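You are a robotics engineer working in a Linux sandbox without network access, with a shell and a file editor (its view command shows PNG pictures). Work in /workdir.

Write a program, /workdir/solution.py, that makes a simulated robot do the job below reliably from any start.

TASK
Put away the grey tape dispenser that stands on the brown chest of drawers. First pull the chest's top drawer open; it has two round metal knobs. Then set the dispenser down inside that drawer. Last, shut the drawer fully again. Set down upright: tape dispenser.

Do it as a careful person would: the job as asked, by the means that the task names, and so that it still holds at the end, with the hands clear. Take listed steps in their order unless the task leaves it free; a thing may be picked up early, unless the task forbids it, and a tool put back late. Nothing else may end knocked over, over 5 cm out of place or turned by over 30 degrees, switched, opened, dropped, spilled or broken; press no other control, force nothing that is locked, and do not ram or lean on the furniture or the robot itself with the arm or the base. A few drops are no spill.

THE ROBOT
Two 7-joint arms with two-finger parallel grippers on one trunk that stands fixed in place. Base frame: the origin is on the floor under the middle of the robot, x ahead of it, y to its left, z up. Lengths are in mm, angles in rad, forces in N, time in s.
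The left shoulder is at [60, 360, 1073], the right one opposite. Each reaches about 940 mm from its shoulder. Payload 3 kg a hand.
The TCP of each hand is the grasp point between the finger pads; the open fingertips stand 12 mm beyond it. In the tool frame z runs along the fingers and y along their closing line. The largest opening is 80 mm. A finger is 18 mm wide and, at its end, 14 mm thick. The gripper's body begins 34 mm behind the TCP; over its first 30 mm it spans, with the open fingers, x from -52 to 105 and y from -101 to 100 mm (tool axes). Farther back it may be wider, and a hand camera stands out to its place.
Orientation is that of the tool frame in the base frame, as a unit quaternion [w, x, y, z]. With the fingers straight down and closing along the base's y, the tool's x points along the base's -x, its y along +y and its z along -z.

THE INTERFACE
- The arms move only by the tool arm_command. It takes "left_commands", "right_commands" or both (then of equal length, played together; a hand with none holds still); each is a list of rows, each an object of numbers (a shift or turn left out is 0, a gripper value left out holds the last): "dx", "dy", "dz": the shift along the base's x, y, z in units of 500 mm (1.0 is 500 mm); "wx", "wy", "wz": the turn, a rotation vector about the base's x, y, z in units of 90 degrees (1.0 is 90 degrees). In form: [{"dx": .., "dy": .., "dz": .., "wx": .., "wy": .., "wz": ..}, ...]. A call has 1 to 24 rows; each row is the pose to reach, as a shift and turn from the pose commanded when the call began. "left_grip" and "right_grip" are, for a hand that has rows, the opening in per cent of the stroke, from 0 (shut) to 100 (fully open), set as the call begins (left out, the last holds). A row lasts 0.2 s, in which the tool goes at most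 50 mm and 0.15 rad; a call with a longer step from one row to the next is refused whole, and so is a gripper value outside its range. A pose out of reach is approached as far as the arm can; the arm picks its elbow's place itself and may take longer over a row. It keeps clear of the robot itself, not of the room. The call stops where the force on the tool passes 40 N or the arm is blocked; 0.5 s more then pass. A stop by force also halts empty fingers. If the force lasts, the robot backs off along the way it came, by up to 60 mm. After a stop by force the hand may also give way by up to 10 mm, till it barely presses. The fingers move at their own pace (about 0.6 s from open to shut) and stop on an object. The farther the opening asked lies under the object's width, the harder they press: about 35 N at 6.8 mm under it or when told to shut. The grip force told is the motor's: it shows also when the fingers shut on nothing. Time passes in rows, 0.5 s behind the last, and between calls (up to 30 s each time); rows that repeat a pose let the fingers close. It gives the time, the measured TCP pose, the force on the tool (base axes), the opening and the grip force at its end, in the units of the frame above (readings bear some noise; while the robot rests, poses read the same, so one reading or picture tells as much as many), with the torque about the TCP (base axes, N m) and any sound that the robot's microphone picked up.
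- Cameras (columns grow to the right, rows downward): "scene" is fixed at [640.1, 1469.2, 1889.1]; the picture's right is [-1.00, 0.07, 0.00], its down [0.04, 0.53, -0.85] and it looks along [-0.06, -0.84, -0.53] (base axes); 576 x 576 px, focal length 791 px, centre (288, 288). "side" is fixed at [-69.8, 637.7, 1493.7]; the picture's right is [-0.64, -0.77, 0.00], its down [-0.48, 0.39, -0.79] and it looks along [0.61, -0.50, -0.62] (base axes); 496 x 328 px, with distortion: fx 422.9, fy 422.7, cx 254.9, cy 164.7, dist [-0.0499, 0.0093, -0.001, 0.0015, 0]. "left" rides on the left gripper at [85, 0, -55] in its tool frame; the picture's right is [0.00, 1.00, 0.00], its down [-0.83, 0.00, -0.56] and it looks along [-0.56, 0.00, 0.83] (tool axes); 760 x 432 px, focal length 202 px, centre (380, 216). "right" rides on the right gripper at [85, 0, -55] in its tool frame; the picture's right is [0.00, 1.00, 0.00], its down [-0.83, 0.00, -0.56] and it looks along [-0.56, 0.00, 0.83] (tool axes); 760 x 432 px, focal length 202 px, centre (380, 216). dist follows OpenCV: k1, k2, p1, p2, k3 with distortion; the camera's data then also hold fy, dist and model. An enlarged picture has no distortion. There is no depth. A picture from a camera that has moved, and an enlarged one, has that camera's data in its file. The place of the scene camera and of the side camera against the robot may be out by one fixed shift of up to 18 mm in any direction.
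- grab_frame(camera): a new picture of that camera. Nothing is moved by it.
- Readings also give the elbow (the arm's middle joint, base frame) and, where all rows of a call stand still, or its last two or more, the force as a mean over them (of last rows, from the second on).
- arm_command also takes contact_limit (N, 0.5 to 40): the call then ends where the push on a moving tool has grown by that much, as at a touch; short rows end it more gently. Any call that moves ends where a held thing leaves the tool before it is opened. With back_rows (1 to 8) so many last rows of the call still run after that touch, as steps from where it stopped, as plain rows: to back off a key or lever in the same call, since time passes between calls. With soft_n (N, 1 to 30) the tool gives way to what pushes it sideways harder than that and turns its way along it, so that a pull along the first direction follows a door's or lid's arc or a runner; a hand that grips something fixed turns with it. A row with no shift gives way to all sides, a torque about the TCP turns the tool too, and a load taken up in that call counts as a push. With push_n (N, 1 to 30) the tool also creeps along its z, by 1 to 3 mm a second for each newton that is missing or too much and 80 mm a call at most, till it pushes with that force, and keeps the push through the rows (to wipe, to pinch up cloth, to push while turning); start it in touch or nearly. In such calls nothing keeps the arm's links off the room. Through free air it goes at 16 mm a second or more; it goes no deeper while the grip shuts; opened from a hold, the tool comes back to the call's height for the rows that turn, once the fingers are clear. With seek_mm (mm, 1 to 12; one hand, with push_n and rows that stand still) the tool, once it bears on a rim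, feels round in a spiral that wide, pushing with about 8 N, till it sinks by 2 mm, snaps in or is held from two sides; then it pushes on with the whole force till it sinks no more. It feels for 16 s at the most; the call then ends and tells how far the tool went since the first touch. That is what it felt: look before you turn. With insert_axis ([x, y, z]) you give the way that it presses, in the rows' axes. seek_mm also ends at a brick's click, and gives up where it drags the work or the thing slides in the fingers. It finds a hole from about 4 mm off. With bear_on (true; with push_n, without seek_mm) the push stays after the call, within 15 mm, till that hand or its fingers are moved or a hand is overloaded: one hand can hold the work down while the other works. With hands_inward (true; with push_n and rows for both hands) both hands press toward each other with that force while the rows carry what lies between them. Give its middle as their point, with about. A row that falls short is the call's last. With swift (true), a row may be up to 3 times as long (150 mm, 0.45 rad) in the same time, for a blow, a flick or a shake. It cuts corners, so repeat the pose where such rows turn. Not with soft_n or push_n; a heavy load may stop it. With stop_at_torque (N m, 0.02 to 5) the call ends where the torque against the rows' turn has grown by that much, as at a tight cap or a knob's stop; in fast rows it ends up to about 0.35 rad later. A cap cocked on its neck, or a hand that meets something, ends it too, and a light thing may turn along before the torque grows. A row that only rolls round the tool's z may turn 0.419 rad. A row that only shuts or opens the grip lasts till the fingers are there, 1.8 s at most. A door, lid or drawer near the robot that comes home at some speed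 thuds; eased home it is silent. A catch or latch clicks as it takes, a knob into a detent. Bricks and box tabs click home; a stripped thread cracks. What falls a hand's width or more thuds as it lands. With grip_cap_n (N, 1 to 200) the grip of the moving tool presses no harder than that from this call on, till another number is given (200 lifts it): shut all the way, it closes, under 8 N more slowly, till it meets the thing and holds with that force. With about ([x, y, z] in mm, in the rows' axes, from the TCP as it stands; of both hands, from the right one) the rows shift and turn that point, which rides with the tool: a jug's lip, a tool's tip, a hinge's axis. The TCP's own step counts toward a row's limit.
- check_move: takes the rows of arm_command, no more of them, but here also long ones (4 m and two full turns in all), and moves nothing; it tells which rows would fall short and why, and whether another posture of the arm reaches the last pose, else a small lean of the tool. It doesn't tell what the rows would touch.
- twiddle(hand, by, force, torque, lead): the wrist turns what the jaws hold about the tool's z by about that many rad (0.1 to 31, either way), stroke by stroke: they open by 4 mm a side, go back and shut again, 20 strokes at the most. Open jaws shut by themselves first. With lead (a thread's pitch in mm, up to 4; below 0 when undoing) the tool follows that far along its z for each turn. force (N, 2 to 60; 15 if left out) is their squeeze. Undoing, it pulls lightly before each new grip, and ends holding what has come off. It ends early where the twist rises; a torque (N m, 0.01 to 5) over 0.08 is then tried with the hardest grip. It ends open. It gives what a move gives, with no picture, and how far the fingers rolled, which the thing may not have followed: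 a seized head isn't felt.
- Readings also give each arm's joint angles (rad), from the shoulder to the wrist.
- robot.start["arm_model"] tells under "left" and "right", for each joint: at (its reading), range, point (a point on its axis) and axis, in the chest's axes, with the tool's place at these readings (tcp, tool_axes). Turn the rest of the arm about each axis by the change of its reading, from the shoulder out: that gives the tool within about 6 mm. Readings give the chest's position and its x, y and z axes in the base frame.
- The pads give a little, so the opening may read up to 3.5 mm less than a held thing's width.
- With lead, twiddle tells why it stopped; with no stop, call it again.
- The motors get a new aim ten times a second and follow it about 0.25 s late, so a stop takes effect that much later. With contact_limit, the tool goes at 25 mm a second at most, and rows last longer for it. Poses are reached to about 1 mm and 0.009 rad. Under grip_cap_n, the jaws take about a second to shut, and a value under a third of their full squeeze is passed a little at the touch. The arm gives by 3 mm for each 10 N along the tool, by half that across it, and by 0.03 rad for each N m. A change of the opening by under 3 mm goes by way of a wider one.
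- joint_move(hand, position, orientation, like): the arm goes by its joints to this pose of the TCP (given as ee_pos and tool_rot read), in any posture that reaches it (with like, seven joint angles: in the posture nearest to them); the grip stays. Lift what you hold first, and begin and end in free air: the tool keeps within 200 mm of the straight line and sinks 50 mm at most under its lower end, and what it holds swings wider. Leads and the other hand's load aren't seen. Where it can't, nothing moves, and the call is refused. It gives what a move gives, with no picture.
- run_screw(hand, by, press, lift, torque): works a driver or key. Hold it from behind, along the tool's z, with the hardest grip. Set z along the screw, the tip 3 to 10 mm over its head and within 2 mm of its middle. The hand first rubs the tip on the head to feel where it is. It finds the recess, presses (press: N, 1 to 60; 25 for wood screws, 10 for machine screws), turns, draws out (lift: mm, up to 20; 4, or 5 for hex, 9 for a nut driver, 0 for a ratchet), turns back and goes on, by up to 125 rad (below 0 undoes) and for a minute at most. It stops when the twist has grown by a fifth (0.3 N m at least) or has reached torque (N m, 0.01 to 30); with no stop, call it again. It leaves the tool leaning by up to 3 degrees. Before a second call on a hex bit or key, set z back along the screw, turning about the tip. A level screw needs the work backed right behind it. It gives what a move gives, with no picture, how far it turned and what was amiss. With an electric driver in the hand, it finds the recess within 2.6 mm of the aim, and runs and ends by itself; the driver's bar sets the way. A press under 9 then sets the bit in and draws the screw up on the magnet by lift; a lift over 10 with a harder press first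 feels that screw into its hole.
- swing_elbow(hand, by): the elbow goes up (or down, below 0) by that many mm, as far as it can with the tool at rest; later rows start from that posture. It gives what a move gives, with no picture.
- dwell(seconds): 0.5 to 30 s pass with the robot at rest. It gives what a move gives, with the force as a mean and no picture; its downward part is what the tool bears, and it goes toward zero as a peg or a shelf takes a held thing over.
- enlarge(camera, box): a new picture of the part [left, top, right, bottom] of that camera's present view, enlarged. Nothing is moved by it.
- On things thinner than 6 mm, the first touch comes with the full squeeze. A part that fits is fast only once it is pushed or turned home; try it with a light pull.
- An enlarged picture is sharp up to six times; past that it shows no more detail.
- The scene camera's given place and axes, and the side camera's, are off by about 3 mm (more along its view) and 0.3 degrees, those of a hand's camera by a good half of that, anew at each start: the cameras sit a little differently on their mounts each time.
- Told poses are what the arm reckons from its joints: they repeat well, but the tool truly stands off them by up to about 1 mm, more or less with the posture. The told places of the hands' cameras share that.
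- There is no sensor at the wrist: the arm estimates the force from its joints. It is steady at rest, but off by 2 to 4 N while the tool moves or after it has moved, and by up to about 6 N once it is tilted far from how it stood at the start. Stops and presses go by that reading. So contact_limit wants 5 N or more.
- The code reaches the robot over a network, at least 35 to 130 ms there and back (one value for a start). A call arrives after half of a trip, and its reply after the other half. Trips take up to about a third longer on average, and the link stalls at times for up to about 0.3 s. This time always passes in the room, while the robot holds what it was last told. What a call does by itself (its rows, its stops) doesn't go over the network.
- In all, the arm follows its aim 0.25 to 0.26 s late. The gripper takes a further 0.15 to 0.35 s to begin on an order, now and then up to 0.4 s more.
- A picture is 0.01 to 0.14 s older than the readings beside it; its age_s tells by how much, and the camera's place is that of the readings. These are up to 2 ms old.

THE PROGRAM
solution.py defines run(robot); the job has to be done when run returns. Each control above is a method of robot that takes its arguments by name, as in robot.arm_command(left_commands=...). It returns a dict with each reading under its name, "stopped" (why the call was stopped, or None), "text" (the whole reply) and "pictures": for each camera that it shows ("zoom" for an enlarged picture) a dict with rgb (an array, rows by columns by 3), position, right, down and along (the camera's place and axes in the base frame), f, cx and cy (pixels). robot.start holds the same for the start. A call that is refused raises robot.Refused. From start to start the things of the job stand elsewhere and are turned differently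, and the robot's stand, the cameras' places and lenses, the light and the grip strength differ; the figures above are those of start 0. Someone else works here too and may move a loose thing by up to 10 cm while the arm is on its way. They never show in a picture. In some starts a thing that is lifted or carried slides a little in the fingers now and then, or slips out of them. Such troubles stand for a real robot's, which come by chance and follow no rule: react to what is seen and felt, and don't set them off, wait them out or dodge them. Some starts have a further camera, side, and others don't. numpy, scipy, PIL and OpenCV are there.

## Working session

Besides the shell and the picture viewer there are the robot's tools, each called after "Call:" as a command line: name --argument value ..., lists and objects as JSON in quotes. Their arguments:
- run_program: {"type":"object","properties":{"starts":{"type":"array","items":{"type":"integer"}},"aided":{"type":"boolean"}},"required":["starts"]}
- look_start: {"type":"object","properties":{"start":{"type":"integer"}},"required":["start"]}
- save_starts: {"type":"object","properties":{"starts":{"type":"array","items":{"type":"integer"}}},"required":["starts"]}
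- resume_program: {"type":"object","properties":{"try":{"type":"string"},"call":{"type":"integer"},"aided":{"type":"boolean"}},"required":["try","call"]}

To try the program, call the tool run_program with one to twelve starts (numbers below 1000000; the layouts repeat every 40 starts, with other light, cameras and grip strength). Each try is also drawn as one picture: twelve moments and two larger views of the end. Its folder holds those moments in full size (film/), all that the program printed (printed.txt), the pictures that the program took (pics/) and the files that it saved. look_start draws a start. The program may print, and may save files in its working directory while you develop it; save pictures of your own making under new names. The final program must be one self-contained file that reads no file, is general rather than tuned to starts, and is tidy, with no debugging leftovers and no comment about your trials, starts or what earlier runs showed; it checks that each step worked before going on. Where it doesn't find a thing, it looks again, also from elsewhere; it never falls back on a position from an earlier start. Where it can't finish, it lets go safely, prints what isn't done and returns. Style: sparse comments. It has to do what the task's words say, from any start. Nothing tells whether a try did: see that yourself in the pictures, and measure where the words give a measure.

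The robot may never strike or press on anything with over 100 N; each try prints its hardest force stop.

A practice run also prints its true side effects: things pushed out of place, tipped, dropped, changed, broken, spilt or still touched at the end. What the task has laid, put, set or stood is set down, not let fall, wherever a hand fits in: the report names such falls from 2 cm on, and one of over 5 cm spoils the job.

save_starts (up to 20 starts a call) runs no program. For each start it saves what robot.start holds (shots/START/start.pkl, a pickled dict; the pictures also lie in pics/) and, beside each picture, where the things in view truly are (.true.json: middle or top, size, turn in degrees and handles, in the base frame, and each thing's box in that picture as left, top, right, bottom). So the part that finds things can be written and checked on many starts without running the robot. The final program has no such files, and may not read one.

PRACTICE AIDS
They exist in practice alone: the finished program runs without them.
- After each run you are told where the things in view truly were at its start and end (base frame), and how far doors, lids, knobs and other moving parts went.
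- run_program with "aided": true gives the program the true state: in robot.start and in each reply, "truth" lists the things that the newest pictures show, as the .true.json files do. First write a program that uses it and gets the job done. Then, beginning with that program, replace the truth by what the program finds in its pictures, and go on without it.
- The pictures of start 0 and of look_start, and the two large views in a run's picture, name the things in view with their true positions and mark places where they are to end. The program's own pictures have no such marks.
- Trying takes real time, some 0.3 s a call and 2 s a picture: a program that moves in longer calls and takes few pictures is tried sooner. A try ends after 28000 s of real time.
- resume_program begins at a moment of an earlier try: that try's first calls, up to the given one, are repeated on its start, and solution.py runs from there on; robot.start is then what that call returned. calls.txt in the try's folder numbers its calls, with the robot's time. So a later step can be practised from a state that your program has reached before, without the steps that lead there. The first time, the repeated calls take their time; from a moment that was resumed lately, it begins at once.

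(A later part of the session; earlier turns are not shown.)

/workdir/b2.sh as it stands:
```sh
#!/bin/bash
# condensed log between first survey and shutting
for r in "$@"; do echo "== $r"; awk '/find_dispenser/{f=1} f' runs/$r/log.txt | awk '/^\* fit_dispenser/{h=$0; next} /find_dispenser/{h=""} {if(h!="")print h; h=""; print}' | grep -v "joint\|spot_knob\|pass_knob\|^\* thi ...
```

Call:
run_program --starts '[2,4,34,11,21,17]' --aided true

```text
start 2: the program ran to its end; ended at 371 s after 198 calls; force stops 0; side effects: dispenser was dropped, not set down; tape dispenser was let fall 20 cm into its place; picture: runs/029_start2/film.png
truly, at the start (base frame, mm): top supply chest drawer middle [755.0, -100.0, 749.0], slid to 0.0 (shut 0.0, open 343.0); tape dispenser middle [751.0, -163.0, 916.0], turned -33.0 degrees; mug middle [747.0, 131.0, 927.0], turned -160.0 degrees; hole punch lever middle [920.0, 0.0, 938.0], turned to -0.0 degrees (shut 0.0, open 16.0); hole punch middle [920.0, 10.0, 899.0], turned 0.0 degrees
truly, at the end (base frame, mm): top supply chest drawer middle [755.0, -100.0, 749.0], slid to -0.0 (shut 0.0, open 343.0); tape dispenser middle [825.0, 39.0, 751.0], turned 165.0 degrees; mug middle [747.0, 131.0, 927.0], turned -160.0 degrees; marker pen middle [666.0, 162.0, 724.0], turned -86.0 degrees; pencil middle [661.0, -45.0, 726.0], turned -92.0 degrees; pencil middle [646.0, -44.0, 719.0], turned -92.0 degrees; hole punch lever middle [920.0, 0.0, 938.0], turned to -0.0 degrees (shut 0.0, open 16.0); hole punch middle [920.0, 10.0, 899.0], turned 0.0 degrees
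truly, parts that move: top supply chest drawer slides from 0 (shut) to 343 (open) mm: 0 at the start, 0 to 326.8 on the way, -0 at the end; hole punch lever turns from 0 (shut) to 16 (open) degrees: -0 at the start, -0 to -0 on the way, -0 at the end; second supply chest drawer slides from 0 (shut) to 343 (open) mm: 0 at the start, 0 to 0 on the way, 0 at the end
Trying DROP hd -32 part 0.11 of 79 -> [-130.  106.  744.] tilt 90 [715.0, 773.0] yaw 161
Trying again: dropped
Trying DROP hd 161 part 1.08 of 80 -> [-76. 168. 751.] tilt 0 [715.0, 787.0] yaw 162
Trying again: dropped
The dispenser stands in the top drawer, and the drawer is shut.

start 4: the program ran to its end; ended at 326 s after 192 calls; force stops 0; side effects: dispenser was dropped, not set down; tape dispenser was let fall 19 cm into its place; picture: runs/029_start4/film.png
truly, at the start (base frame, mm): top supply chest drawer middle [817.0, 110.0, 749.0], slid to 0.0 (shut 0.0, open 343.0); tape dispenser middle [878.0, 44.0, 916.0], turned -139.0 degrees; mug middle [608.0, 307.0, 927.0], turned -115.0 degrees; hole punch lever middle [823.0, 337.0, 938.0], turned to -0.0 degrees (shut 0.0, open 16.0); hole punch middle [815.0, 344.0, 899.0], turned 45.0 degrees
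truly, at the end (base frame, mm): top supply chest drawer middle [817.0, 110.0, 749.0], slid to -0.0 (shut 0.0, open 343.0); tape dispenser middle [880.0, 69.0, 751.0], turned 60.0 degrees; folded cleaning cloth middle [1059.0, -31.0, 890.0], turned -45.0 degrees
truly, parts that move: top supply chest drawer slides from 0 (shut) to 343 (open) mm: 0 at the start, 0 to 323.8 on the way, -0 at the end; hole punch lever turns from 0 (shut) to 16 (open) degrees: -0 at the start, -0 to -0 on the way, -0 at the end; second supply chest drawer slides from 0 (shut) to 343 (open) mm: 0 at the start, 0 to 0 on the way, 0 at the end
Trying DROP hd -160 part 1.20 of 80 -> [-102.  -47.  751.] tilt 0 [715.0, 787.0] yaw -160
Trying again: dropped
Trying DROP hd -160 part 0.74 of 80 -> [-168. -103.  744.] tilt 90 [715.0, 773.0] yaw 14
Trying again: dropped
The dispenser stands in the top drawer, and the drawer is shut.

start 34: the program ran to its end; ended at 428 s after 227 calls; force stops 0; side effects: pencil was pushed out of place; picture: runs/029_start34/film.png
truly, at the start (base frame, mm): top supply chest drawer middle [705.0, -50.0, 749.0], slid to 0.0 (shut 0.0, open 343.0); tape dispenser middle [605.0, -132.0, 916.0], turned -169.0 degrees; mug middle [697.0, 239.0, 927.0], turned -160.0 degrees; folded cleaning cloth middle [777.0, -320.0, 890.0], turned -90.0 degrees; hole punch lever middle [870.0, 109.0, 938.0], turned to -0.0 degrees (shut 0.0, open 16.0); hole punch middle [870.0, 119.0, 899.0], turned 0.0 degrees
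truly, at the end (base frame, mm): top supply chest drawer middle [705.0, -50.0, 749.0], slid to 0.0 (shut 0.0, open 343.0); tape dispenser middle [671.0, -260.0, 751.0], turned 60.0 degrees; mug middle [697.0, 239.0, 927.0], turned -160.0 degrees; marker pen middle [611.0, 212.0, 723.0], turned -86.0 degrees; pencil middle [610.0, 31.0, 719.0], turned -95.0 degrees; pencil middle [597.0, 14.0, 719.0], turned -93.0 degrees; pencil middle [691.0, 82.0, 722.0], turned 176.0 degrees; hole punch lever middle [870.0, 109.0, 938.0], turned to -0.0 degrees (shut 0.0, open 16.0); hole punch middle [870.0, 119.0, 899.0], turned 0.0 degrees
truly, parts that move: top supply chest drawer slides from 0 (shut) to 343 (open) mm: 0 at the start, 0 to 261.8 on the way, 0 at the end; hole punch lever turns from 0 (shut) to 16 (open) degrees: -0 at the start, -0 to -0 on the way, -0 at the end; second supply chest drawer slides from 0 (shut) to 343 (open) mm: 0 at the start, 0 to 0 on the way, 0 at the end
Trying again: the dispenser is not where it should be
Trying DROP hd -174 part 0.39 of 78 -> [-129.  -15.  751.] tilt 0 [715.0, 787.0] yaw 32
Trying again: dropped
Trying again: the right hand stayed 116 mm from its goal (stopped in row 11 (right hand): the held thing left 
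Trying again: the dispenser slipped out of the fingers
The dispenser stands in the top drawer, and the drawer is shut.

start 11: the program ran to its end; ended at 575 s after 306 calls; force stops 8, the hardest at 40 N; side effects: dispenser was dropped, not set down; picture: runs/029_start11/film.png
truly, at the start (base frame, mm): top supply chest drawer middle [755.0, -200.0, 749.0], slid to 0.0 (shut 0.0, open 343.0); tape dispenser middle [918.0, -134.0, 916.0], turned -178.0 degrees; mug middle [818.0, 120.0, 927.0], turned -160.0 degrees; folded cleaning cloth middle [827.0, -470.0, 890.0], turned -90.0 degrees
truly, at the end (base frame, mm): top supply chest drawer middle [755.0, -200.0, 749.0], slid to -0.0 (shut 0.0, open 343.0); tape dispenser middle [803.0, -348.0, 751.0], turned 59.0 degrees; mug middle [818.0, 120.0, 927.0], turned -160.0 degrees; marker pen middle [666.0, 62.0, 724.0], turned -86.0 degrees; pencil middle [661.0, -145.0, 726.0], turned -92.0 degrees; pencil middle [646.0, -144.0, 719.0], turned -92.0 degrees; pencil middle [661.0, -146.0, 719.0], turned -92.0 degrees
truly, parts that move: top supply chest drawer slides from 0 (shut) to 343 (open) mm: 0 at the start, 0 to 330.9 on the way, -0 at the end; hole punch lever turns from 0 (shut) to 16 (open) degrees: -0 at the start, -0 to -0 on the way, -0 at the end; second supply chest drawer slides from 0 (shut) to 343 (open) mm: 0 at the start, 0 to 0 on the way, 0 at the end
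Trying DROP hd 151 part 0.24 of 80 -> [-113. -148.  751.] tilt 0 [715.0, 787.0] yaw 10
Trying again: dropped
Trying DROP hd 10 part 0.23 of 79 -> [ -0.  33. 751.] tilt 0 [715.0, 787.0] yaw 124
Trying again: dropped
Trying again: the right hand stayed 33 mm from its goal (stopped in row 10 (right hand): the force on the tool
Trying again: the right hand stayed 35 mm from its goal (stopped in row 10 (right hand): the force on the tool
Trying again: the right hand stayed 17 mm from its goal (stopped in row 12 (right hand): the force on the tool
Trying again: the right hand stayed 15 mm from its goal (stopped in row 13 (right hand): the force on the tool
Trying again: the left hand stayed 31 mm from its goal (stopped in row 12 (left hand): the force on the tool p
Trying again: the left hand stayed 38 mm from its goal (stopped in row 11 (left hand): the force on the tool p
Trying again: the right hand stayed 17 mm from its goal (stopped in row 12 (right hand): the force on the tool
The dispenser stands in the top drawer, and the drawer is shut.

start 21: the program ran to its end; ended at 803 s after 372 calls; force stops 0; side effects: none; picture: runs/029_start21/film.png
truly, at the start (base frame, mm): top supply chest drawer middle [650.0, 605.0, 749.0], slid to 0.0 (shut 0.0, open 343.0); tape dispenser middle [580.0, 573.0, 916.0], turned 76.0 degrees; mug middle [411.0, 597.0, 927.0], turned -70.0 degrees; hole punch lever middle [541.0, 770.0, 938.0], turned to -0.0 degrees (shut 0.0, open 16.0); hole punch middle [531.0, 770.0, 899.0], turned 90.0 degrees
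truly, at the end (base frame, mm): top supply chest drawer middle [650.0, 605.0, 749.0], slid to -0.0 (shut 0.0, open 343.0); tape dispenser middle [648.0, 638.0, 751.0], turned -135.0 degrees; mug middle [411.0, 597.0, 927.0], turned -70.0 degrees; hole punch lever middle [541.0, 770.0, 938.0], turned to -0.0 degrees (shut 0.0, open 16.0); hole punch middle [531.0, 770.0, 899.0], turned 90.0 degrees
truly, parts that move: top supply chest drawer slides from 0 (shut) to 343 (open) mm: 0 at the start, 0 to 327.3 on the way, -0 at the end; hole punch lever turns from 0 (shut) to 16 (open) degrees: -0 at the start, -0 to -0 on the way, -0 at the end; second supply chest drawer slides from 0 (shut) to 343 (open) mm: 0 at the start, 0 to 0 on the way, 0 at the end
Trying DROP hd -14 part 1.05 of 80 -> [-165. -126.  744.] tilt 90 [715.0, 773.0] yaw -99
Trying again: dropped
Trying DROP hd -49 part 0.30 of 71 -> [-104.   48.  751.] tilt 0 [715.0, 787.0] yaw -211
Trying again: dropped
Trying again: the dispenser slipped out of the fingers
The dispenser stands in the top drawer, and the drawer is shut.

start 17: the program ran to its end; ended at 975 s after 403 calls; force stops 0; side effects: dispenser was dropped, not set down; picture: runs/029_start17/film.png
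truly, at the start (base frame, mm): top supply chest drawer middle [805.0, -250.0, 749.0], slid to 0.0 (shut 0.0, open 343.0); tape dispenser middle [823.0, -165.0, 916.0], turned -62.0 degrees; folded cleaning cloth middle [877.0, -520.0, 890.0], turned -90.0 degrees
truly, at the end (base frame, mm): top supply chest drawer middle [479.0, -250.0, 749.0], slid to 326.6 (shut 0.0, open 343.0); tape dispenser middle [673.0, -211.0, 751.0], turned -89.0 degrees; top supply chest drawer inside top [539.0, -250.0, 715.0], turned -90.0 degrees; mug middle [843.0, 70.0, 927.0], turned -160.0 degrees; hole punch lever middle [1016.0, -60.0, 938.0], turned to -0.0 degrees (shut 0.0, open 16.0); hole punch middle [1016.0, -50.0, 899.0], turned 0.0 degrees; folded cleaning cloth middle [877.0, -520.0, 890.0], turned -90.0 degrees; pencil middle [392.0, -192.0, 719.0], turned -95.0 degrees; pencil middle [379.0, -193.0, 719.0], turned -92.0 degrees
truly, parts that move: top supply chest drawer slides from 0 (shut) to 343 (open) mm: 0 at the start, 0 to 326.9 on the way, 326.6 at the end; hole punch lever turns from 0 (shut) to 16 (open) degrees: -0 at the start, -0 to -0 on the way, -0 at the end; second supply chest drawer slides from 0 (shut) to 343 (open) mm: 0 at the start, 0 to 0 on the way, 0 at the end; third supply chest drawer slides from 0 (shut) to 343 (open) mm: 0 at the start, 0 to 0 on the way, 0 at the end
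Trying again: the dispenser is not where it should be
Trying DROP hd -84 part 1.07 of 37 -> [-168.   68.  744.] tilt 90 [715.0, 773.0] yaw -116
Trying again: dropped
Trying DROP hd -165 part 0.92 of 80 -> [ -1.  57. 751.] tilt 0 [715.0, 787.0] yaw -118
Trying again: dropped
Trying again: there is no way to reach it
Trying again: there is no way to reach it
Trying again: there is no way to reach it
Trying again: there is no way to reach it
Stopped: there is no way to reach it. Not done: set the dispenser down in it, shut the drawer.
```

```bash
cd /workdir && ./b2.sh 029_start11 | awk '/DROP/{n++} n>=2' | head -150
```

```text
Trying DROP hd 10 part 0.23 of 79 -> [ -0.  33. 751.] tilt 0 [715.0, 787.0] yaw 124
  141.5 arm_c r [ 498.8 -348.1 1060.6] F [ 0.   1.2 -0.9] op 79.9 T0  {'right_grip': 100}  
Trying again: dropped
  145.0 view#20 right ([588.0, -170.0, 751.0], 124.0, 0, [715.0, 787.0])
  147.7 view#21 right ([588.0, -170.0, 751.0], 124.0, 0, [715.0, 787.0])
* find_dispenser (<[ 588.6 -169.3  715. ] 122.8>, 0.73) 1.1s
  150.7 view#22 right ([588.0, -170.0, 751.0], 124.0, 0, [715.0, 787.0])
* find_dispenser (<[ 588.3 -169.1  715. ] 122.2>, 0.73) 1.5s
* carry_options () 0.0s
  156.3 view#23 right ([588.0, -170.0, 751.0], 124.0, 0, [715.0, 787.0])
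  159.8 arm_c r [269.9   7.  909.8] F [0.7 2.8 1.1] op 79.9 T0    
  159.8 view#24 right ([588.0, -170.0, 751.0], 124.0, 0, [715.0, 787.0])
  162.0 arm_c r [269.1   2.9 820.3] F [0.6 1.5 3. ] op 79.9 T0    
  162.0 view#25 right ([588.0, -170.0, 751.0], 124.0, 0, [715.0, 787.0])
  165.0 arm_c r [284.    0.8 770.6] F [0.9 2.4 2. ] op 79.9 T0  {'contact_limit': 12}  
  168.6 arm_c r [283.9   0.8 770.5] F [0.7 1.7 1.5] op 34.3 T0  {'right_grip': 0}  
  169.8 arm_c r [283.9   0.8 770.5] F [0.6 2.2 1.4] op 34.3 T0  {'right_grip': 0}  
  171.2 arm_c r [256.4   0.8 770.6] F [14.7  5.9  2.9] op 34.3 T0    
  172.0 arm_c r [256.3   0.8 770.6] F [5.4 2.4 3. ] op 34.3 T0    
  173.5 arm_c r [253.8   1.5 770.8] F [1.7 3.  2.9] op 79.9 T0  {'right_grip': 100}  
  175.1 arm_c r [241.5  -2.6 820.4] F [-0.4  0.6  0.2] op 79.9 T0    
  175.1 view#26 right ([560.0, -170.0, 751.0], 124.0, 0, [715.0, 787.0])
  177.3 arm_c r [241.8  -1.2 909.7] F [-0.4  2.   0.5] op 79.9 T0    
  177.3 view#27 right ([560.0, -170.0, 751.0], 124.0, 0, [715.0, 787.0])
  180.7 arm_c r [ 320.4    0.8 1060.5] F [-0.4 -0.3  1.2] op 79.9 T0    
  180.7 view#28 right ([560.0, -170.0, 751.0], 124.0, 0, [715.0, 787.0])
  181.6 arm_c r [ 322.4   -3.5 1060.3] F [-1.1  0.4  0.7] op 79.9 T0    
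  181.6 view#29 right ([560.0, -170.0, 751.0], 124.0, 0, [715.0, 787.0])
  185.0 arm_c r [251.3  20.9 909.2] F [1.9 0.6 2.1] op 79.9 T0    
  185.0 view#30 right ([560.0, -170.0, 751.0], 124.0, 0, [715.0, 787.0])
  187.3 arm_c r [245.6   6.7 821.8] F [1.6 3.  2.1] op 79.9 T0    
  187.3 view#31 right ([560.0, -170.0, 751.0], 124.0, 0, [715.0, 787.0])
  190.3 arm_c r [259.    2.5 770.7] F [-0.3  3.4  2.1] op 79.9 T0  {'contact_limit': 12}  
  193.7 arm_c r [258.9   0.6 770.5] F [ 0.4 -2.9  2.6] op 34.3 T0  {'right_grip': 0}  
  194.9 arm_c r [258.8   0.6 770.5] F [ 0.  -2.2  2.8] op 34.3 T0  {'right_grip': 0}  
  195.9 arm_c r [256.1   0.9 770.7] F [14.2  4.   1. ] op 34.3 T0    
  196.6 arm_c r [256.1   0.9 770.7] F [5.2 1.1 1. ] op 34.3 T0    
  198.2 arm_c r [254.4   1.1 770.6] F [0.9 1.7 2.2] op 79.9 T0  {'right_grip': 100}  
  199.7 arm_c r [240.9  -3.2 820.5] F [-0.2  1.3  0.6] op 79.9 T0    
  199.7 view#32 right ([558.0, -170.0, 751.0], 124.0, 0, [715.0, 787.0])
  202.0 arm_c r [238.6  -0.9 910.1] F [-0.1  3.4  0.8] op 79.9 T0    
  202.0 view#33 right ([558.0, -170.0, 751.0], 124.0, 0, [715.0, 787.0])
  205.4 arm_c r [ 319.7   -0.3 1059.7] F [-0.6  0.1 -0.1] op 79.9 T0    
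  205.4 view#34 right ([558.0, -170.0, 751.0], 124.0, 0, [715.0, 787.0])
  209.8 view#35 right ([558.0, -170.0, 751.0], 124.0, 0, [715.0, 787.0])
  212.5 view#36 right ([558.0, -170.0, 751.0], 124.0, 0, [715.0, 787.0])
* find_dispenser (<[ 559.3 -169.5  715. ] 123.5>, 0.72) 1.1s
  215.5 view#37 right ([558.0, -170.0, 751.0], 124.0, 0, [715.0, 787.0])
* find_dispenser (<[ 557.7 -167.8  715. ] 123.0>, 0.70) 1.7s
* carry_options () 0.0s
* slide_options (12, (7.94, right, Grip(lean=-45, x=53, z=29, flipped=False, roll=0), <[ 473.9 -222.3  715. ] 88.0>)) 2.4s
  222.8 view#38 right ([558.0, -170.0, 751.0], 124.0, 0, [715.0, 787.0])
* fit_dispenser (<[ 557.4 -172.2  715. ] 122.6>, 0.68) 0.0s
  226.2 arm_c r [ 528.2 -123.8  936. ] F [ 1.3 -0.6 -0.7] op 79.9 T0    
  228.8 arm_c r [ 527.3 -124.2  845.3] F [0.3 0.5 0. ] op 79.9 T0   stopped in row 10 (right hand): the force on the tool passed its limit at 40 N (the readings are from 
     TEXT ['stops so far: 1, the hardest at 40 N', 'stopped in row 10 (right hand): the force on the tool passed its limit at 40 N (the readings are from after the stop)
  229.5 arm_c r [ 527.1 -124.1  845.5] F [0.6 0.2 0. ] op 79.9 T0  {'right_grip': 100}  
  231.1 arm_c r [ 526.9 -124.   890.6] F [ 1.4  1.  -3.6] op 79.9 T0    
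  233.6 arm_c r [ 482.8 -146.  1060. ] F [ 0.1  1.3 -2.6] op 79.9 T0    
Trying again: the right hand stayed 33 mm from its goal (stopped in row 10 (right hand): the force on the tool passed its limit at 40 N (the readings are from after the s
  238.0 view#39 right ([558.0, -170.0, 751.0], 124.0, 0, [715.0, 787.0])
  240.7 view#40 right ([558.0, -170.0, 751.0], 124.0, 0, [715.0, 787.0])
* find_dispenser (<[ 559.2 -170.5  715. ] 122.5>, 0.72) 1.2s
  243.8 view#41 right ([558.0, -170.0, 751.0], 124.0, 0, [715.0, 787.0])
* find_dispenser (<[ 558.2 -168.9  715. ] 123.1>, 0.70) 1.7s
* carry_options () 0.0s
* slide_options (12, (8.20, right, Grip(lean=-45, x=53, z=29, flipped=False, roll=0), <[ 474.4 -223.5  715. ] 88.1>)) 2.6s
  251.3 view#42 right ([558.0, -170.0, 751.0], 124.0, 0, [715.0, 787.0])
* fit_dispenser (<[ 557.6 -172.5  715. ] 122.9>, 0.69) 0.0s
  254.5 arm_c r [ 528.2 -124.8  935.9] F [-0.1  0.3 -0.4] op 79.9 T0    
  257.1 arm_c r [ 528.1 -125.2  847.3] F [ 0.1 -0.4 -1. ] op 79.9 T0   stopped in row 10 (right hand): the force on the tool passed its limit at 40 N (the readings are fr
     TEXT ['stops so far: 2, the hardest at 40 N', 'stopped in row 10 (right hand): the force on the tool passed its limit at 40 N (the readings are from after the stop)
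  257.8 arm_c r [ 528.1 -125.3  847.5] F [-0.2 -0.1 -0.5] op 79.9 T0  {'right_grip': 100}  
  259.4 arm_c r [ 527.9 -125.1  892.8] F [ 0.2  0.4 -2.4] op 79.9 T0    
  261.9 arm_c r [ 483.3 -147.7 1059.7] F [ 1.   0.9 -2.9] op 79.9 T0    
Trying again: the right hand stayed 35 mm from its goal (stopped in row 10 (right hand): the force on the tool passed its limit at 40 N (the readings are from after the s
  266.2 view#43 right ([558.0, -170.0, 751.0], 124.0, 0, [715.0, 787.0])
  269.0 view#44 right ([558.0, -170.0, 751.0], 124.0, 0, [715.0, 787.0])
* find_dispenser (<[ 558.9 -169.3  715. ] 123.6>, 0.72) 1.2s
  272.7 view#45 right ([558.0, -170.0, 751.0], 124.0, 0, [715.0, 787.0])
* find_dispenser (<[ 558.8 -169.7  715. ] 123.2>, 0.70) 1.7s
* carry_options () 0.0s
* slide_options (12, (10.50, right, Grip(lean=-45, x=53, z=29, flipped=False, roll=0), <[ 475.1 -224.5  715. ] 88.2>)) 2.3s
  280.7 view#46 right ([558.0, -170.0, 751.0], 124.0, 0, [715.0, 787.0])
* fit_dispenser (<[ 557.3 -172.8  715. ] 123.7>, 0.69) 0.0s
  284.1 arm_c r [ 528.  -125.5  935.5] F [ 0.4  0.1 -1.1] op 79.9 T0    
  286.9 arm_c r [ 525.7 -125.7  828.8] F [ 1.3  1.3 -1.1] op 79.9 T0   stopped in row 12 (right hand): the force on the tool passed its limit at 40 N (the readings are fr
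     TEXT ['stops so far: 3, the hardest at 40 N', 'stopped in row 12 (right hand): the force on the tool passed its limit at 40 N (the readings are from after the stop)
  287.7 arm_c r [ 526.  -126.6  828.9] F [ 1.   1.9 -1.3] op 79.9 T0  {'right_grip': 100}  
  289.3 arm_c r [ 525.5 -126.   874.3] F [ 1.1  1.4 -2.4] op 79.9 T0    
  291.8 arm_c r [ 525.7 -126.1 1059.8] F [ 0.1  0.8 -3.5] op 79.9 T0    
Trying again: the right hand stayed 17 mm from its goal (stopped in row 12 (right hand): the force on the tool passed its limit at 40 N (the readings are from after the s
  296.2 view#47 right ([558.0, -170.0, 751.0], 124.0, 0, [715.0, 787.0])
  298.9 view#48 right ([558.0, -170.0, 751.0], 124.0, 0, [715.0, 787.0])
* find_dispenser (<[ 558.4 -169.8  715. ] 123.3>, 0.72) 1.1s
  302.5 view#49 right ([558.0, -170.0, 751.0], 124.0, 0, [715.0, 787.0])
* find_dispenser (<[ 558.2 -168.9  715. ] 122.8>, 0.71) 1.7s
* carry_options () 0.0s
* slide_options (12, (8.64, right, Grip(lean=-32, x=53, z=29, flipped=False, roll=-8), <[445.8 -86.7 715. ] 87.8>)) 2.9s
  311.2 view#50 right ([558.0, -170.0, 751.0], 124.0, 0, [715.0, 787.0])
* fit_dispenser (<[ 556.7 -171.2  715. ] 122.9>, 0.74) 0.0s
  314.4 arm_c r [ 528.2 -123.9  936.5] F [-0.2  0.1 -0.3] op 79.9 T0    
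  317.4 arm_c r [ 526.5 -125.1  827.1] F [-0.9 -0.2  1.2] op 79.9 T0   stopped in row 13 (right hand): the force on the tool passed its limit at 40 N (the readings are fr
     TEXT ['stops so far: 4, the hardest at 40 N', 'stopped in row 13 (right hand): the force on the tool passed its limit at 40 N (the readings are from after the stop)
  318.1 arm_c r [ 526.4 -125.2  827. ] F [-0.9 -0.1  1.2] op 79.9 T0  {'right_grip': 100}  
  319.7 arm_c r [ 525.9 -125.7  871.3] F [ 0.6  1.1 -2.9] op 79.9 T0    
  322.2 arm_c r [ 526.3 -125.2 1060.4] F [ 0.3  0.7 -2.3] op 79.9 T0    
Trying again: the right hand stayed 15 mm from its goal (stopped in row 13 (right hand): the force on the tool passed its limit at 40 N (the readings are from after the s
  326.8 view#51 right ([558.0, -170.0, 751.0], 124.0, 0, [715.0, 787.0])
  329.4 view#52 right ([558.0, -170.0, 751.0], 124.0, 0, [715.0, 787.0])
* find_dispenser (<[ 558.3 -168.7  715. ] 122.9>, 0.72) 1.0s
  332.9 view#53 right ([558.0, -170.0, 751.0], 124.0, 0, [715.0, 787.0])
* find_dispenser (<[ 558.4 -169.1  715. ] 123.2>, 0.70) 1.4s
* carry_options () 0.0s
* slide_options (12, (10.53, left, Grip(lean=-45, x=53, z=29, flipped=False, roll=0), <[ 474.7 -223.9  715. ] 88.2>)) 2.2s
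  346.8 view#54 left ([558.0, -170.0, 751.0], 124.0, 0, [715.0, 787.0])
* fit_dispenser (<[ 558.7 -169.9  715. ] 123.4>, 0.71) 0.0s
  350.0 arm_c l [ 528.2 -123.7  936.3] F [ 1.2 -0.6 -0.3] op 79.9 T0    
  352.8 arm_c l [ 527.8 -123.   843. ] F [-0.1 -2.1  0. ] op 79.9 T0   stopped in row 12 (left hand): the force on the tool passed its limit at 40 N (the readings are fro
     TEXT ['stops so far: 5, the hardest at 40 N', 'stopped in row 12 (left hand): the force on the tool passed its limit at 40 N (the readings are from after the stop)
  353.5 arm_c l [ 527.4 -123.2  843. ] F [-0.3 -1.6  0.3] op 79.9 T0  {'left_grip': 100}  
  355.1 arm_c l [ 527.9 -123.7  888.1] F [ 1.  -0.5  0.4] op 79.9 T0    
  357.6 arm_c l [ 492.7  -88.  1059.5] F [ 1.3 -1.2  0.1] op 79.9 T0    
Trying again: the left hand stayed 31 mm from its goal (stopped in row 12 (left hand): the force on the tool passed its limit at 40 N (the readings are from after the sto
  364.8 view#55 right ([558.0, -170.0, 751.0], 124.0, 0, [715.0, 787.0])
  367.5 view#56 right ([558.0, -170.0, 751.0], 124.0, 0, [715.0, 787.0])
* find_dispenser (<[ 558.1 -169.   715. ] 122.7>, 0.73) 1.1s
  370.5 view#57 right ([558.0, -170.0, 751.0], 124.0, 0, [715.0, 787.0])
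* find_dispenser (<[ 558.1 -168.7  715. ] 123.0>, 0.71) 1.5s
* carry_options () 0.0s
* slide_options (12, (10.37, left, Grip(lean=-45, x=53, z=29, flipped=False, roll=0), <[ 474.3 -223.2  715. ] 88.0>)) 2.3s
  384.3 view#58 left ([558.0, -170.0, 751.0], 124.0, 0, [715.0, 787.0])
* fit_dispenser (<[ 559.  -168.6  715. ] 122.8>, 0.71) 0.0s
  387.6 arm_c l [ 529.1 -122.5  936.4] F [ 1.5  0.1 -0.2] op 79.9 T0    
  390.1 arm_c l [ 528.7 -122.4  849.7] F [1.1 0.1 1.7] op 79.9 T0   stopped in row 11 (left hand): the force on the tool passed its limit at 40 N (the readings are from a
     TEXT ['stops so far: 6, the hardest at 40 N', 'stopped in row 11 (left hand): the force on the tool passed its limit at 40 N (the readings are from after the stop)
  390.9 arm_c l [ 528.9 -122.   849.9] F [1.3 0.3 1.1] op 79.9 T0  {'left_grip': 100}  
  392.4 arm_c l [ 528.6 -122.4  895.2] F [ 1.1 -0.9  0.5] op 79.9 T0    
  395.0 arm_c l [ 493.3  -85.9 1059.5] F [ 0.4 -0.9 -0.6] op 79.9 T0    
Trying again: the left hand stayed 38 mm from its goal (stopped in row 11 (left hand): the force on the tool passed its limit at 40 N (the readings are from after the sto
  403.5 view#59 right ([558.0, -170.0, 751.0], 124.0, 0, [715.0, 787.0])
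  406.2 view#60 right ([558.0, -170.0, 751.0], 124.0, 0, [715.0, 787.0])
* find_dispenser (<[ 559.7 -170.1  715. ] 124.1>, 0.72) 1.1s
  409.1 view#61 right ([558.0, -170.0, 751.0], 124.0, 0, [715.0, 787.0])
* find_dispenser (<[ 557.9 -169.   715. ] 123.2>, 0.70) 1.6s
* carry_options () 0.0s
* slide_options (12, (12.04, right, Grip(lean=-45, x=53, z=29, flipped=False, roll=0), <[ 474.2 -223.7  715. ] 88.2>)) 2.3s
  416.2 view#62 right ([558.0, -170.0, 751.0], 124.0, 0, [715.0, 787.0])
* fit_dispenser (<[ 557.2 -171.2  715. ] 123.0>, 0.69) 0.0s
  419.5 arm_c r [ 527.5 -123.7  935.6] F [ 0.4 -1.2  0.9] op 79.9 T0    
```

```bash
cd /workdir && ./b2.sh 029_start17 | awk '/DROP/{n++} n>=2' | grep -v "view#" | head -120
```

```text
Trying DROP hd -165 part 0.92 of 80 -> [ -1.  57. 751.] tilt 0 [715.0, 787.0] yaw -118
  508.9 arm_c r [ 476.5 -257.7 1060.8] F [2.7 1.  0.2] op 79.8 T0  {'right_grip': 100}  
Trying again: dropped
* find_dispenser (<[ 638.2 -190.7  715. ] -118.0>, 0.76) 1.1s
* find_dispenser (<[ 638.1 -190.6  715. ] -118.0>, 0.75) 1.7s
* carry_options () 0.0s
* slide_options () 0.9s
* fingertip_options (294, (61.19, right, [1.54, -0.09, -1.21, 2.13, -0.1, 1.04, 0.12], (<[ 568.2 -198.3 1060. ] -165.2>, <[ 568.2 -198.3  761.7] -165.2>, <[ 582.3 -214.3 
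  541.1 arm_c r [ 568.3 -198.1 1059.8] F [ 1.3 -0.8  1.5] op 0.0 T0  {'right_grip': 0}  
  541.9 arm_c r [ 568.3 -198.1 1059.8] F [ 1.5 -0.9  1.4] op 0.0 T0  {'right_grip': 0}  
  545.1 arm_c r [ 568.2 -198.4  904.9] F [-0.1  0.3  1.5] op 0.0 T0    
  551.1 arm_c r [ 568.2 -197.9  781.6] F [ 0.5 -1.2  1.3] op 0.0 T0  {'contact_limit': 10}  
  552.6 arm_c r [ 568.6 -198.1  762. ] F [ 0.1 -0.2  1.2] op 0.0 T0  {'contact_limit': 10}  
  554.3 arm_c r [ 581.3 -213.6  762.2] F [-2.6  5.5  3.3] op 0.0 T0  {'contact_limit': 20}  
  556.2 arm_c r [ 576.5 -205.9  773.5] F [ 1.1 -1.  -0.3] op 0.0 T0    
  560.0 arm_c r [ 576.  -206.2 1060.4] F [ 0.3  0.2 -0.9] op 0.0 T0    
  561.4 arm_c r [ 576.1 -206.2 1060.4] F [ 0.7  0.1 -0.8] op 80.2 T0  {'right_grip': 100}  
* find_dispenser (<[ 640.6 -191.2  715. ] -116.6>, 0.76) 1.0s
* find_dispenser (<[ 639.9 -192.4  715. ] -116.6>, 0.75) 1.7s
* carry_options () 0.0s
* slide_options () 1.0s
* fingertip_options (233, (62.39, right, [1.53, -0.08, -1.21, 2.13, -0.09, 1.04, 0.11], (<[ 570.4 -201.9 1060. ] -165.2>, <[ 570.4 -201.9  761.7] -165.2>, <[ 584.9 -217.5
  589.2 arm_c r [ 570.5 -201.8 1059.9] F [1.7 0.5 0.8] op 0.0 T0  {'right_grip': 0}  
  590.0 arm_c r [ 570.5 -201.8 1059.9] F [1.7 0.3 0.9] op 0.0 T0  {'right_grip': 0}  
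  593.2 arm_c r [ 570.3 -202.2  905.2] F [0.7 0.2 2.8] op 0.0 T0    
  599.2 arm_c r [ 570.5 -201.3  782.1] F [ 0.1 -0.3  1.3] op 0.0 T0  {'contact_limit': 10}  
  600.8 arm_c r [ 570.6 -202.3  761.4] F [0.9 1.4 1.6] op 0.0 T0  {'contact_limit': 10}  
  602.5 arm_c r [ 583.9 -215.9  762.5] F [-3.8  3.4  3.2] op 0.0 T0  {'contact_limit': 20}  
  604.5 arm_c r [ 579.2 -208.9  773.1] F [ 1.6 -0.5 -0.3] op 0.0 T0    
  608.2 arm_c r [ 579.4 -209.  1060.2] F [ 1.  -0.2 -1.6] op 0.0 T0    
  609.6 arm_c r [ 579.4 -209.  1060.2] F [ 0.8  0.2 -1.5] op 80.2 T0  {'right_grip': 100}  
* find_dispenser (<[ 642.1 -192.7  715. ] -114.4>, 0.76) 1.4s
* find_dispenser (<[ 642.  -193.3  715. ] -114.4>, 0.75) 2.1s
* carry_options () 0.0s
* slide_options () 1.1s
* fingertip_options (197, (63.75, right, [-0.8, -0.05, 1.08, 2.13, 0.05, 1.04, -0.0], (<[ 573.3 -205.6 1060. ] -165.2>, <[ 573.3 -205.6  761.7] -165.2>, <[ 588.4 -220.7  
  637.8 arm_c r [ 573.6 -205.7 1060. ] F [0.7 0.  2.1] op 0.0 T0  {'right_grip': 0}  
  638.6 arm_c r [ 573.6 -205.7 1060. ] F [ 0.8 -0.1  1.6] op 0.0 T0  {'right_grip': 0}  
  641.7 arm_c r [ 572.8 -205.5  904.7] F [0.8 0.5 2.7] op 0.0 T0    
  647.7 arm_c r [ 573.6 -205.7  781.8] F [0.  0.8 2.6] op 0.0 T0  {'contact_limit': 10}  
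  649.2 arm_c r [ 573.1 -205.5  761.5] F [1.4 0.2 1.5] op 0.0 T0  {'contact_limit': 10}  
  650.9 arm_c r [ 587.6 -219.8  763.1] F [-5.6  3.2  4.6] op 0.0 T0  {'contact_limit': 20}  
  652.9 arm_c r [ 582.8 -212.5  773.8] F [ 1.  -1.6 -0.4] op 0.0 T0    
  656.5 arm_c r [ 582.7 -212.3 1060.4] F [ 1.3 -0.5 -0.5] op 0.0 T0    
  658.0 arm_c r [ 582.6 -212.6 1060.5] F [ 0.8 -0.6  0.9] op 80.2 T0  {'right_grip': 100}  
* find_dispenser (<[ 644.1 -195.7  715. ] -113.1>, 0.76) 1.4s
* find_dispenser (<[ 644.  -195.1  715. ] -112.4>, 0.73) 2.1s
* carry_options () 0.0s
* slide_options () 1.0s
* fingertip_options (103, (65.46, right, [-0.81, -0.04, 1.09, 2.12, 0.04, 1.04, -0.01], (<[ 576.1 -210.  1060. ] -165.2>, <[ 576.1 -210.   761.7] -165.2>, <[ 591.8 -224.5
  687.5 arm_c r [ 576.3 -209.4 1059.7] F [ 1.9 -0.6  1.2] op 0.0 T0  {'right_grip': 0}  
  688.2 arm_c r [ 576.3 -209.4 1059.7] F [ 1.7 -0.5  1.1] op 0.0 T0  {'right_grip': 0}  
  691.4 arm_c r [ 576.4 -210.5  905.2] F [1.5 0.1 3.1] op 0.0 T0    
  697.4 arm_c r [ 576.1 -209.7  781.7] F [1.7 0.9 1.6] op 0.0 T0  {'contact_limit': 10}  
  699.0 arm_c r [ 576.1 -210.5  761.6] F [0.5 0.3 2.8] op 0.0 T0  {'contact_limit': 10}  
  700.6 arm_c r [ 591.1 -224.2  762. ] F [-2.7  1.8  2.6] op 0.0 T0  {'contact_limit': 20}  
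  702.6 arm_c r [ 585.8 -216.5  773.3] F [ 0.3 -0.7  0.1] op 0.0 T0    
  706.4 arm_c r [ 585.2 -216.3 1061.3] F [ 0.6 -1.1 -1. ] op 0.0 T0    
  707.8 arm_c r [ 585.3 -216.3 1061.2] F [ 0.5 -0.5 -0.7] op 79.8 T0  {'right_grip': 100}  
* find_dispenser (<[ 646.5 -196.8  715. ] -110.5>, 0.76) 1.3s
* find_dispenser (<[ 647.  -196.5  715. ] -109.6>, 0.72) 1.9s
* carry_options () 0.0s
* slide_options () 0.9s
* fingertip_options (163, (67.16, right, [-1.23, -0.69, 1.37, 2.23, 0.81, 0.95, -0.28], (<[ 587.5 -218.3 1060. ] 179.8>, <[ 587.5 -218.3  761.3] 179.8>, <[ 603.8 -232.1  
  738.1 arm_c r [ 587.7 -218.5 1060.1] F [ 0.2 -0.6  0.5] op 0.0 T0  {'right_grip': 0}  
  738.9 arm_c r [ 587.7 -218.5 1060.1] F [-0.2 -0.4  0.4] op 0.0 T0  {'right_grip': 0}  
  742.1 arm_c r [ 587.9 -218.2  905.2] F [-0.6 -0.3  1.3] op 0.0 T0    
  748.1 arm_c r [ 587.2 -217.9  781.1] F [ 1.1 -0.2  2. ] op 0.0 T0  {'contact_limit': 10}  
  749.7 arm_c r [ 587.4 -218.9  760.6] F [1.7 0.  1.8] op 0.0 T0  {'contact_limit': 10}  
  751.3 arm_c r [ 603.9 -231.3  762.2] F [-4.3  1.4  1.3] op 0.0 T0  {'contact_limit': 20}  
  753.4 arm_c r [ 597.9 -224.   774.5] F [ 0.7 -0.6 -0.9] op 0.0 T0    
  757.0 arm_c r [ 597.1 -224.6 1059.4] F [ 1.8  0.1 -1.2] op 0.0 T0    
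  758.4 arm_c r [ 597.2 -224.5 1059.3] F [ 1.3  0.3 -1. ] op 79.8 T0  {'right_grip': 100}  
* find_dispenser (<[ 654.7 -200.7  715. ] -103.4>, 0.76) 1.2s
* find_dispenser (<[ 653.7 -201.3  715. ] -103.2>, 0.68) 2.1s
* carry_options () 0.0s
* slide_options () 0.7s
* fingertip_options (40, (71.00, left, [0.31, 0.8, 0.86, 1.29, -1.03, 1.04, 1.07], (<[ 598.3 -228.8 1060. ] 164.8>, <[ 598.3 -228.8  760.3] 164.8>, <[ 616.1 -240.7  760.3
  795.0 arm_c l [ 598.3 -229.  1059.9] F [1.9 1.1 0. ] op 0.0 T0  {'left_grip': 0}  
  795.8 arm_c l [ 598.3 -229.  1059.9] F [ 2.1  1.1 -0.3] op 0.0 T0  {'left_grip': 0}  
  799.0 arm_c l [ 598.  -229.1  905.1] F [0.9 1.9 0.5] op 0.0 T0    
  805.0 arm_c l [ 598.3 -228.5  780.5] F [2.5 0.6 1.4] op 0.0 T0  {'contact_limit': 10}  
  806.5 arm_c l [ 598.3 -229.   760.6] F [2.  2.6 0.8] op 0.0 T0  {'contact_limit': 10}  
  808.2 arm_c l [ 616.2 -240.6  760.6] F [-1.4  3.2  2.1] op 0.0 T0  {'contact_limit': 20}  
  810.2 arm_c l [ 609.6 -234.2  771.7] F [2.2 0.8 1.7] op 0.0 T0    
  813.9 arm_c l [ 609.  -233.3 1060.3] F [1.1 1.8 1.8] op 0.0 T0    
  815.5 arm_c l [ 609.2 -233.2 1060.2] F [1.2 1.8 1.9] op 79.8 T0  {'left_grip': 100}  
* find_dispenser (<[ 664.2 -206.1  715. ] -95.8>, 0.77) 1.3s
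* find_dispenser (<[ 664.1 -206.   715. ] -95.8>, 0.61) 2.0s
* carry_options () 0.0s
* slide_options () 0.5s
* fingertip_options () 10.1s
Trying again: there is no way to reach it
* find_dispenser (<[ 663.9 -204.8  715. ] -96.5>, 0.77) 1.3s
* find_dispenser (<[ 664.  -206.2  715. ] -95.3>, 0.61) 2.1s
* carry_options () 0.0s
* slide_options () 0.5s
* fingertip_options () 9.7s
Trying again: there is no way to reach it
* find_dispenser (<[ 663.2 -205.4  715. ] -95.9>, 0.77) 1.4s
* find_dispenser (<[ 663.2 -205.3  715. ] -95.5>, 0.61) 2.0s
* carry_options () 0.0s
* slide_options () 0.5s
* fingertip_options (6, (77.36, right, [-0.81, -0.2, 1.04, 2.4, 0.14, 0.38, 0.14], (<[ 611.6 -240.7 1060. ] 179.8>, <[ 611.6 -240.7  760.3] 179.8>, <[ 630.7 -250.1  760.3
  898.5 arm_c r [ 611.8 -240.5 1060.4] F [0.3 0.9 0. ] op 0.0 T0  {'right_grip': 0}  
  899.3 arm_c r [ 611.8 -240.6 1060.4] F [0.5 0.8 0. ] op 0.0 T0  {'right_grip': 0}  
  902.5 arm_c r [ 611.4 -240.8  904.7] F [-0.5  0.2  1.5] op 0.0 T0    
  908.5 arm_c r [ 611.8 -240.4  780.9] F [ 0.1 -0.4  1.2] op 0.0 T0  {'contact_limit': 10}  
  910.1 arm_c r [ 611.3 -240.7  759.8] F [-0.5  0.3  1.3] op 0.0 T0  {'contact_limit': 10}  
  911.8 arm_c r [ 630.4 -250.3  760.7] F [-4.2 -0.1  1.3] op 0.0 T0  {'contact_limit': 20}  
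  913.8 arm_c r [ 622.6 -244.3  772.2] F [ 0.  -0.8  0. ] op 0.0 T0    
  917.6 arm_c r [ 623.  -244.6 1060.4] F [ 0.6  0.9 -0.3] op 0.0 T0    
  919.2 arm_c r [ 623.  -244.6 1060.4] F [0.5 1.4 0.5] op 80.2 T0  {'right_grip': 100}  
* find_dispenser (<[ 670.7 -208.9  715. ] -91.4>, 0.69) 1.3s
* find_dispenser (<[ 670.9 -208.9  715. ] -92.1>, 0.51) 2.1s
* carry_options () 0.0s
* slide_options () 0.4s
* fingertip_options () 9.5s
Trying again: there is no way to reach it
* find_dispenser (<[ 670.6 -210.2  715. ] -90.5>, 0.70) 1.4s
```

```bash
cd /workdir && cat tv.py | head -40; cat tpush.py; grep -n "passed its limit" runs/029_start11/log.txt | grep arm_c | cut -c1-150; grep "find_chest\|pass_knob" runs/029_start11/log.txt
```

```text
from common import load, chest as tchest, loadpic
import time,sys
exec(open('src/a_model.py').read()+open('src/b_vision.py').read()+open('src/b2_vision.py').read()+open('src/c_plan.py').read())
def tool(s,h):
    w,x,y,z=s[h+'_tool_rot']; return Pose(s[h+'_ee_pos'],Rotation.from_quat([x,y,z,w]).as_matrix())
def sviews(s): return [View(s['pictures'][h],tool(s,h),s[h+'_opening']) for h in HANDS]

class TrueThings:
    def __init__(s,T,C): s.T,s.C=T,C
    def distance(s,at):
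        d=np.full(at.shape[:-1],99.); T,C=s.T,s.C
        if 'mug' in T:
            mg=T['mug']; y=np.radians(mg['yaw']); e=np.array([np.cos(y),np.sin(y),0]); mc=np.array(mg['centre'])-19*e
            d=np.minimum(d,np.minimum(post_distance(at,*C.local(mc)[:2],39,975),post_distance(at,*C.local(mc+60*e)[:2],15,965)))
        if 'hole punch' in T:
            pc=C.local(T['hole punch']['centre']); d=np.minimum(d,box_distance(at,(pc[0]-57,pc[1]-53,880),(pc[0]+57,pc[1]+53,958)))
        return d-MARG
MARG=3
def tdisp(T):
    tt=T['tape dispenser']; return Pose([*tt['centre'][:2],tt['foot_top_z'][0]],turn(UP,tt['yaw']))
"""offline: random landing poses, planner + model, count steps till a carry is possible"""
from tv import *
np.set_printoptions(suppress=True,linewidth=200,precision=0)
class NoClutter:
    def __init__(s,C,pull): s.C,s.pull=C,pull
    def __call__(s,spot):
        across = ([-29, -19, -10, 0, 10, 19, 29], [0]) if upright(spot) else ([0], [0, 10, 20, 30, 40, 50, 60])
        foot = s.C.local(spot.place(grid(np.linspace(-75, 75, 16), *across)))[...,:2]
        g=np.maximum(box_distance(foot,(58-s.pull,-40),(95-s.pull,330)),0)
        return 3*ramp(-g.min(),-30,-5)+20*ramp(np.sum(g<4),0,3)
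seed=int(sys.argv[1]); N=int(sys.argv[2]); verbose=len(sys.argv)>3
PULL={0:280,29:280,30:260,34:260}
for k in range(seed,seed+N):
    rng=np.random.default_rng(k); n=int(rng.integers(40)); s,T=load(n); C=Pose(*tchest(T))
    P=Planner({h:Arm(s,h) for h in HANDS},C); P.pull=PULL.get(n,300); P.things=TrueThings(T,C); cl=NoClutter(C,P.pull)
    while True:
        side=rng.choice([0,0,1,-1,1,-1]); L=Pose([rng.uniform(-90,-10) if k%3 else rng.uniform(58-P.pull,-90),rng.uniform(-320,250),FLOOR_Z],turn(UP,rng.uniform(0,360)))
        D=C@L@(Pose([0,36*side,29],turn([side,0,0],90)) if side else Pose([0,0,0],np.eye(3)))
        if P.leeway(D)>3 and cl(D)<10: break
    d=lambda D:'%s%s hd%.0f'%('U' if upright(D) else 'L%+d'%np.sign(D.R[2,1]),C.local(D.place([0,0,36]))[:2],(C.inverse()@D).heading)
    out=[d(D)]; t=time.time(); tm=0
    for step in range(10):
        t0=time.time()
        if upright(D) and P.grip_options([D],CARRY_GRIPS): out.append('OK'); break
        if P.pull==300 and n!=32: P.pull=cl.pull=335; D=D+-35*C.R[:,0]; out.append('open'); continue
        o=P.slide_options(D,cl) if upright(D) else []
        if o: D=o[0][-1]; out.append('slide')
        else:
            o=P.fingertip_options(D,cl)
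            if not o: out.append('STUCK'); break
            _,hand,q,route,rolling=o[0]
            if rolling: D=rolled(D,90); out.append('roll')
            else:
                tip=route[1].back(-12).p; shift=route[2].p-route[1].p
                best=min(pushes(D),key=lambda p:np.linalg.norm((p[0]-tip-p[1]*20)[:2])+np.linalg.norm(p[2]+7*p[1]-shift)*3); D=best[3]; out.append('push%.0f'%np.linalg.norm(best[2]))
        D=nudged(D,rng.normal(size=3)*[2,2,3]); tm=max(tm,time.time()-t0)
        if verbose: out.append(d(D))
    print(k,'lay',n,*out,'| max %.0fs'%tm,flush=True)
239:  228.8 arm_c r [ 527.3 -124.2  845.3] F [0.3 0.5 0. ] op 79.9 T0 q [ 0.6  0.4  0.1  2.2 -1.1  1.  -0.6]   stopped in row 10 (right hand): the for
275:  257.1 arm_c r [ 528.1 -125.2  847.3] F [ 0.1 -0.4 -1. ] op 79.9 T0 q [ 0.7  0.4 -0.1  2.2 -1.   0.9 -0.7]   stopped in row 10 (right hand): the 
311:  286.9 arm_c r [ 525.7 -125.7  828.8] F [ 1.3  1.3 -1.1] op 79.9 T0 q [ 0.6  0.4  0.1  2.2 -1.1  1.  -0.6]   stopped in row 12 (right hand): the 
347:  317.4 arm_c r [ 526.5 -125.1  827.1] F [-0.9 -0.2  1.2] op 79.9 T0 q [ 0.1  0.4  0.5  2.3 -1.3  0.8 -0.5]   stopped in row 13 (right hand): the 
387:  352.8 arm_c l [ 527.8 -123.   843. ] F [-0.1 -2.1  0. ] op 79.9 T0 q [ 1.6  0.8 -0.7  1.9  2.2  0.4  1.2]   stopped in row 12 (left hand): the f
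430:  390.1 arm_c l [ 528.7 -122.4  849.7] F [1.1 0.1 1.7] op 79.9 T0 q [ 1.5  0.8 -0.7  1.9  2.2  0.4  1.2]   stopped in row 11 (left hand): the forc
468:  422.3 arm_c r [ 525.9 -124.   829.2] F [ 0.6  0.7 -1.5] op 79.9 T0 q [ 0.6  0.4  0.1  2.2 -1.1  0.9 -0.6]   stopped in row 12 (right hand): the 
504:  452.9 arm_c r [ 525.8 -124.7  815.9] F [-1.8 -0.3  0.3] op 79.9 T0 q [ 0.1  0.5  0.5  2.3 -1.3  0.8 -0.5]   stopped in row 14 (right hand): the 
* find_chest (<[ 584.8 -198.8    0. ] 0.2>, [0.69, 0.73, 0.64, 0.88]) 0.3s
* pass_knob <[587.4  -1.8 769.1] 0.2> 0.1s
* pass_knob <[287.7  -1.4 768.9] 0.2> 0.1s
* pass_knob <[286.5   0.6 769.2] 0.2> 0.1s
* pass_knob <[261.4   4.3 767.8] 0.2> 0.1s
* pass_knob <[261.5   2.5 769.5] 0.2> 0.1s
* pass_knob <[258.7   3.5 768. ] 0.2> 0.1s
* pass_knob <[258.6   2.4 769.7] 0.2> 0.1s
* pass_knob <[587.7  -2.1 769. ] 0.2> 0.1s
```

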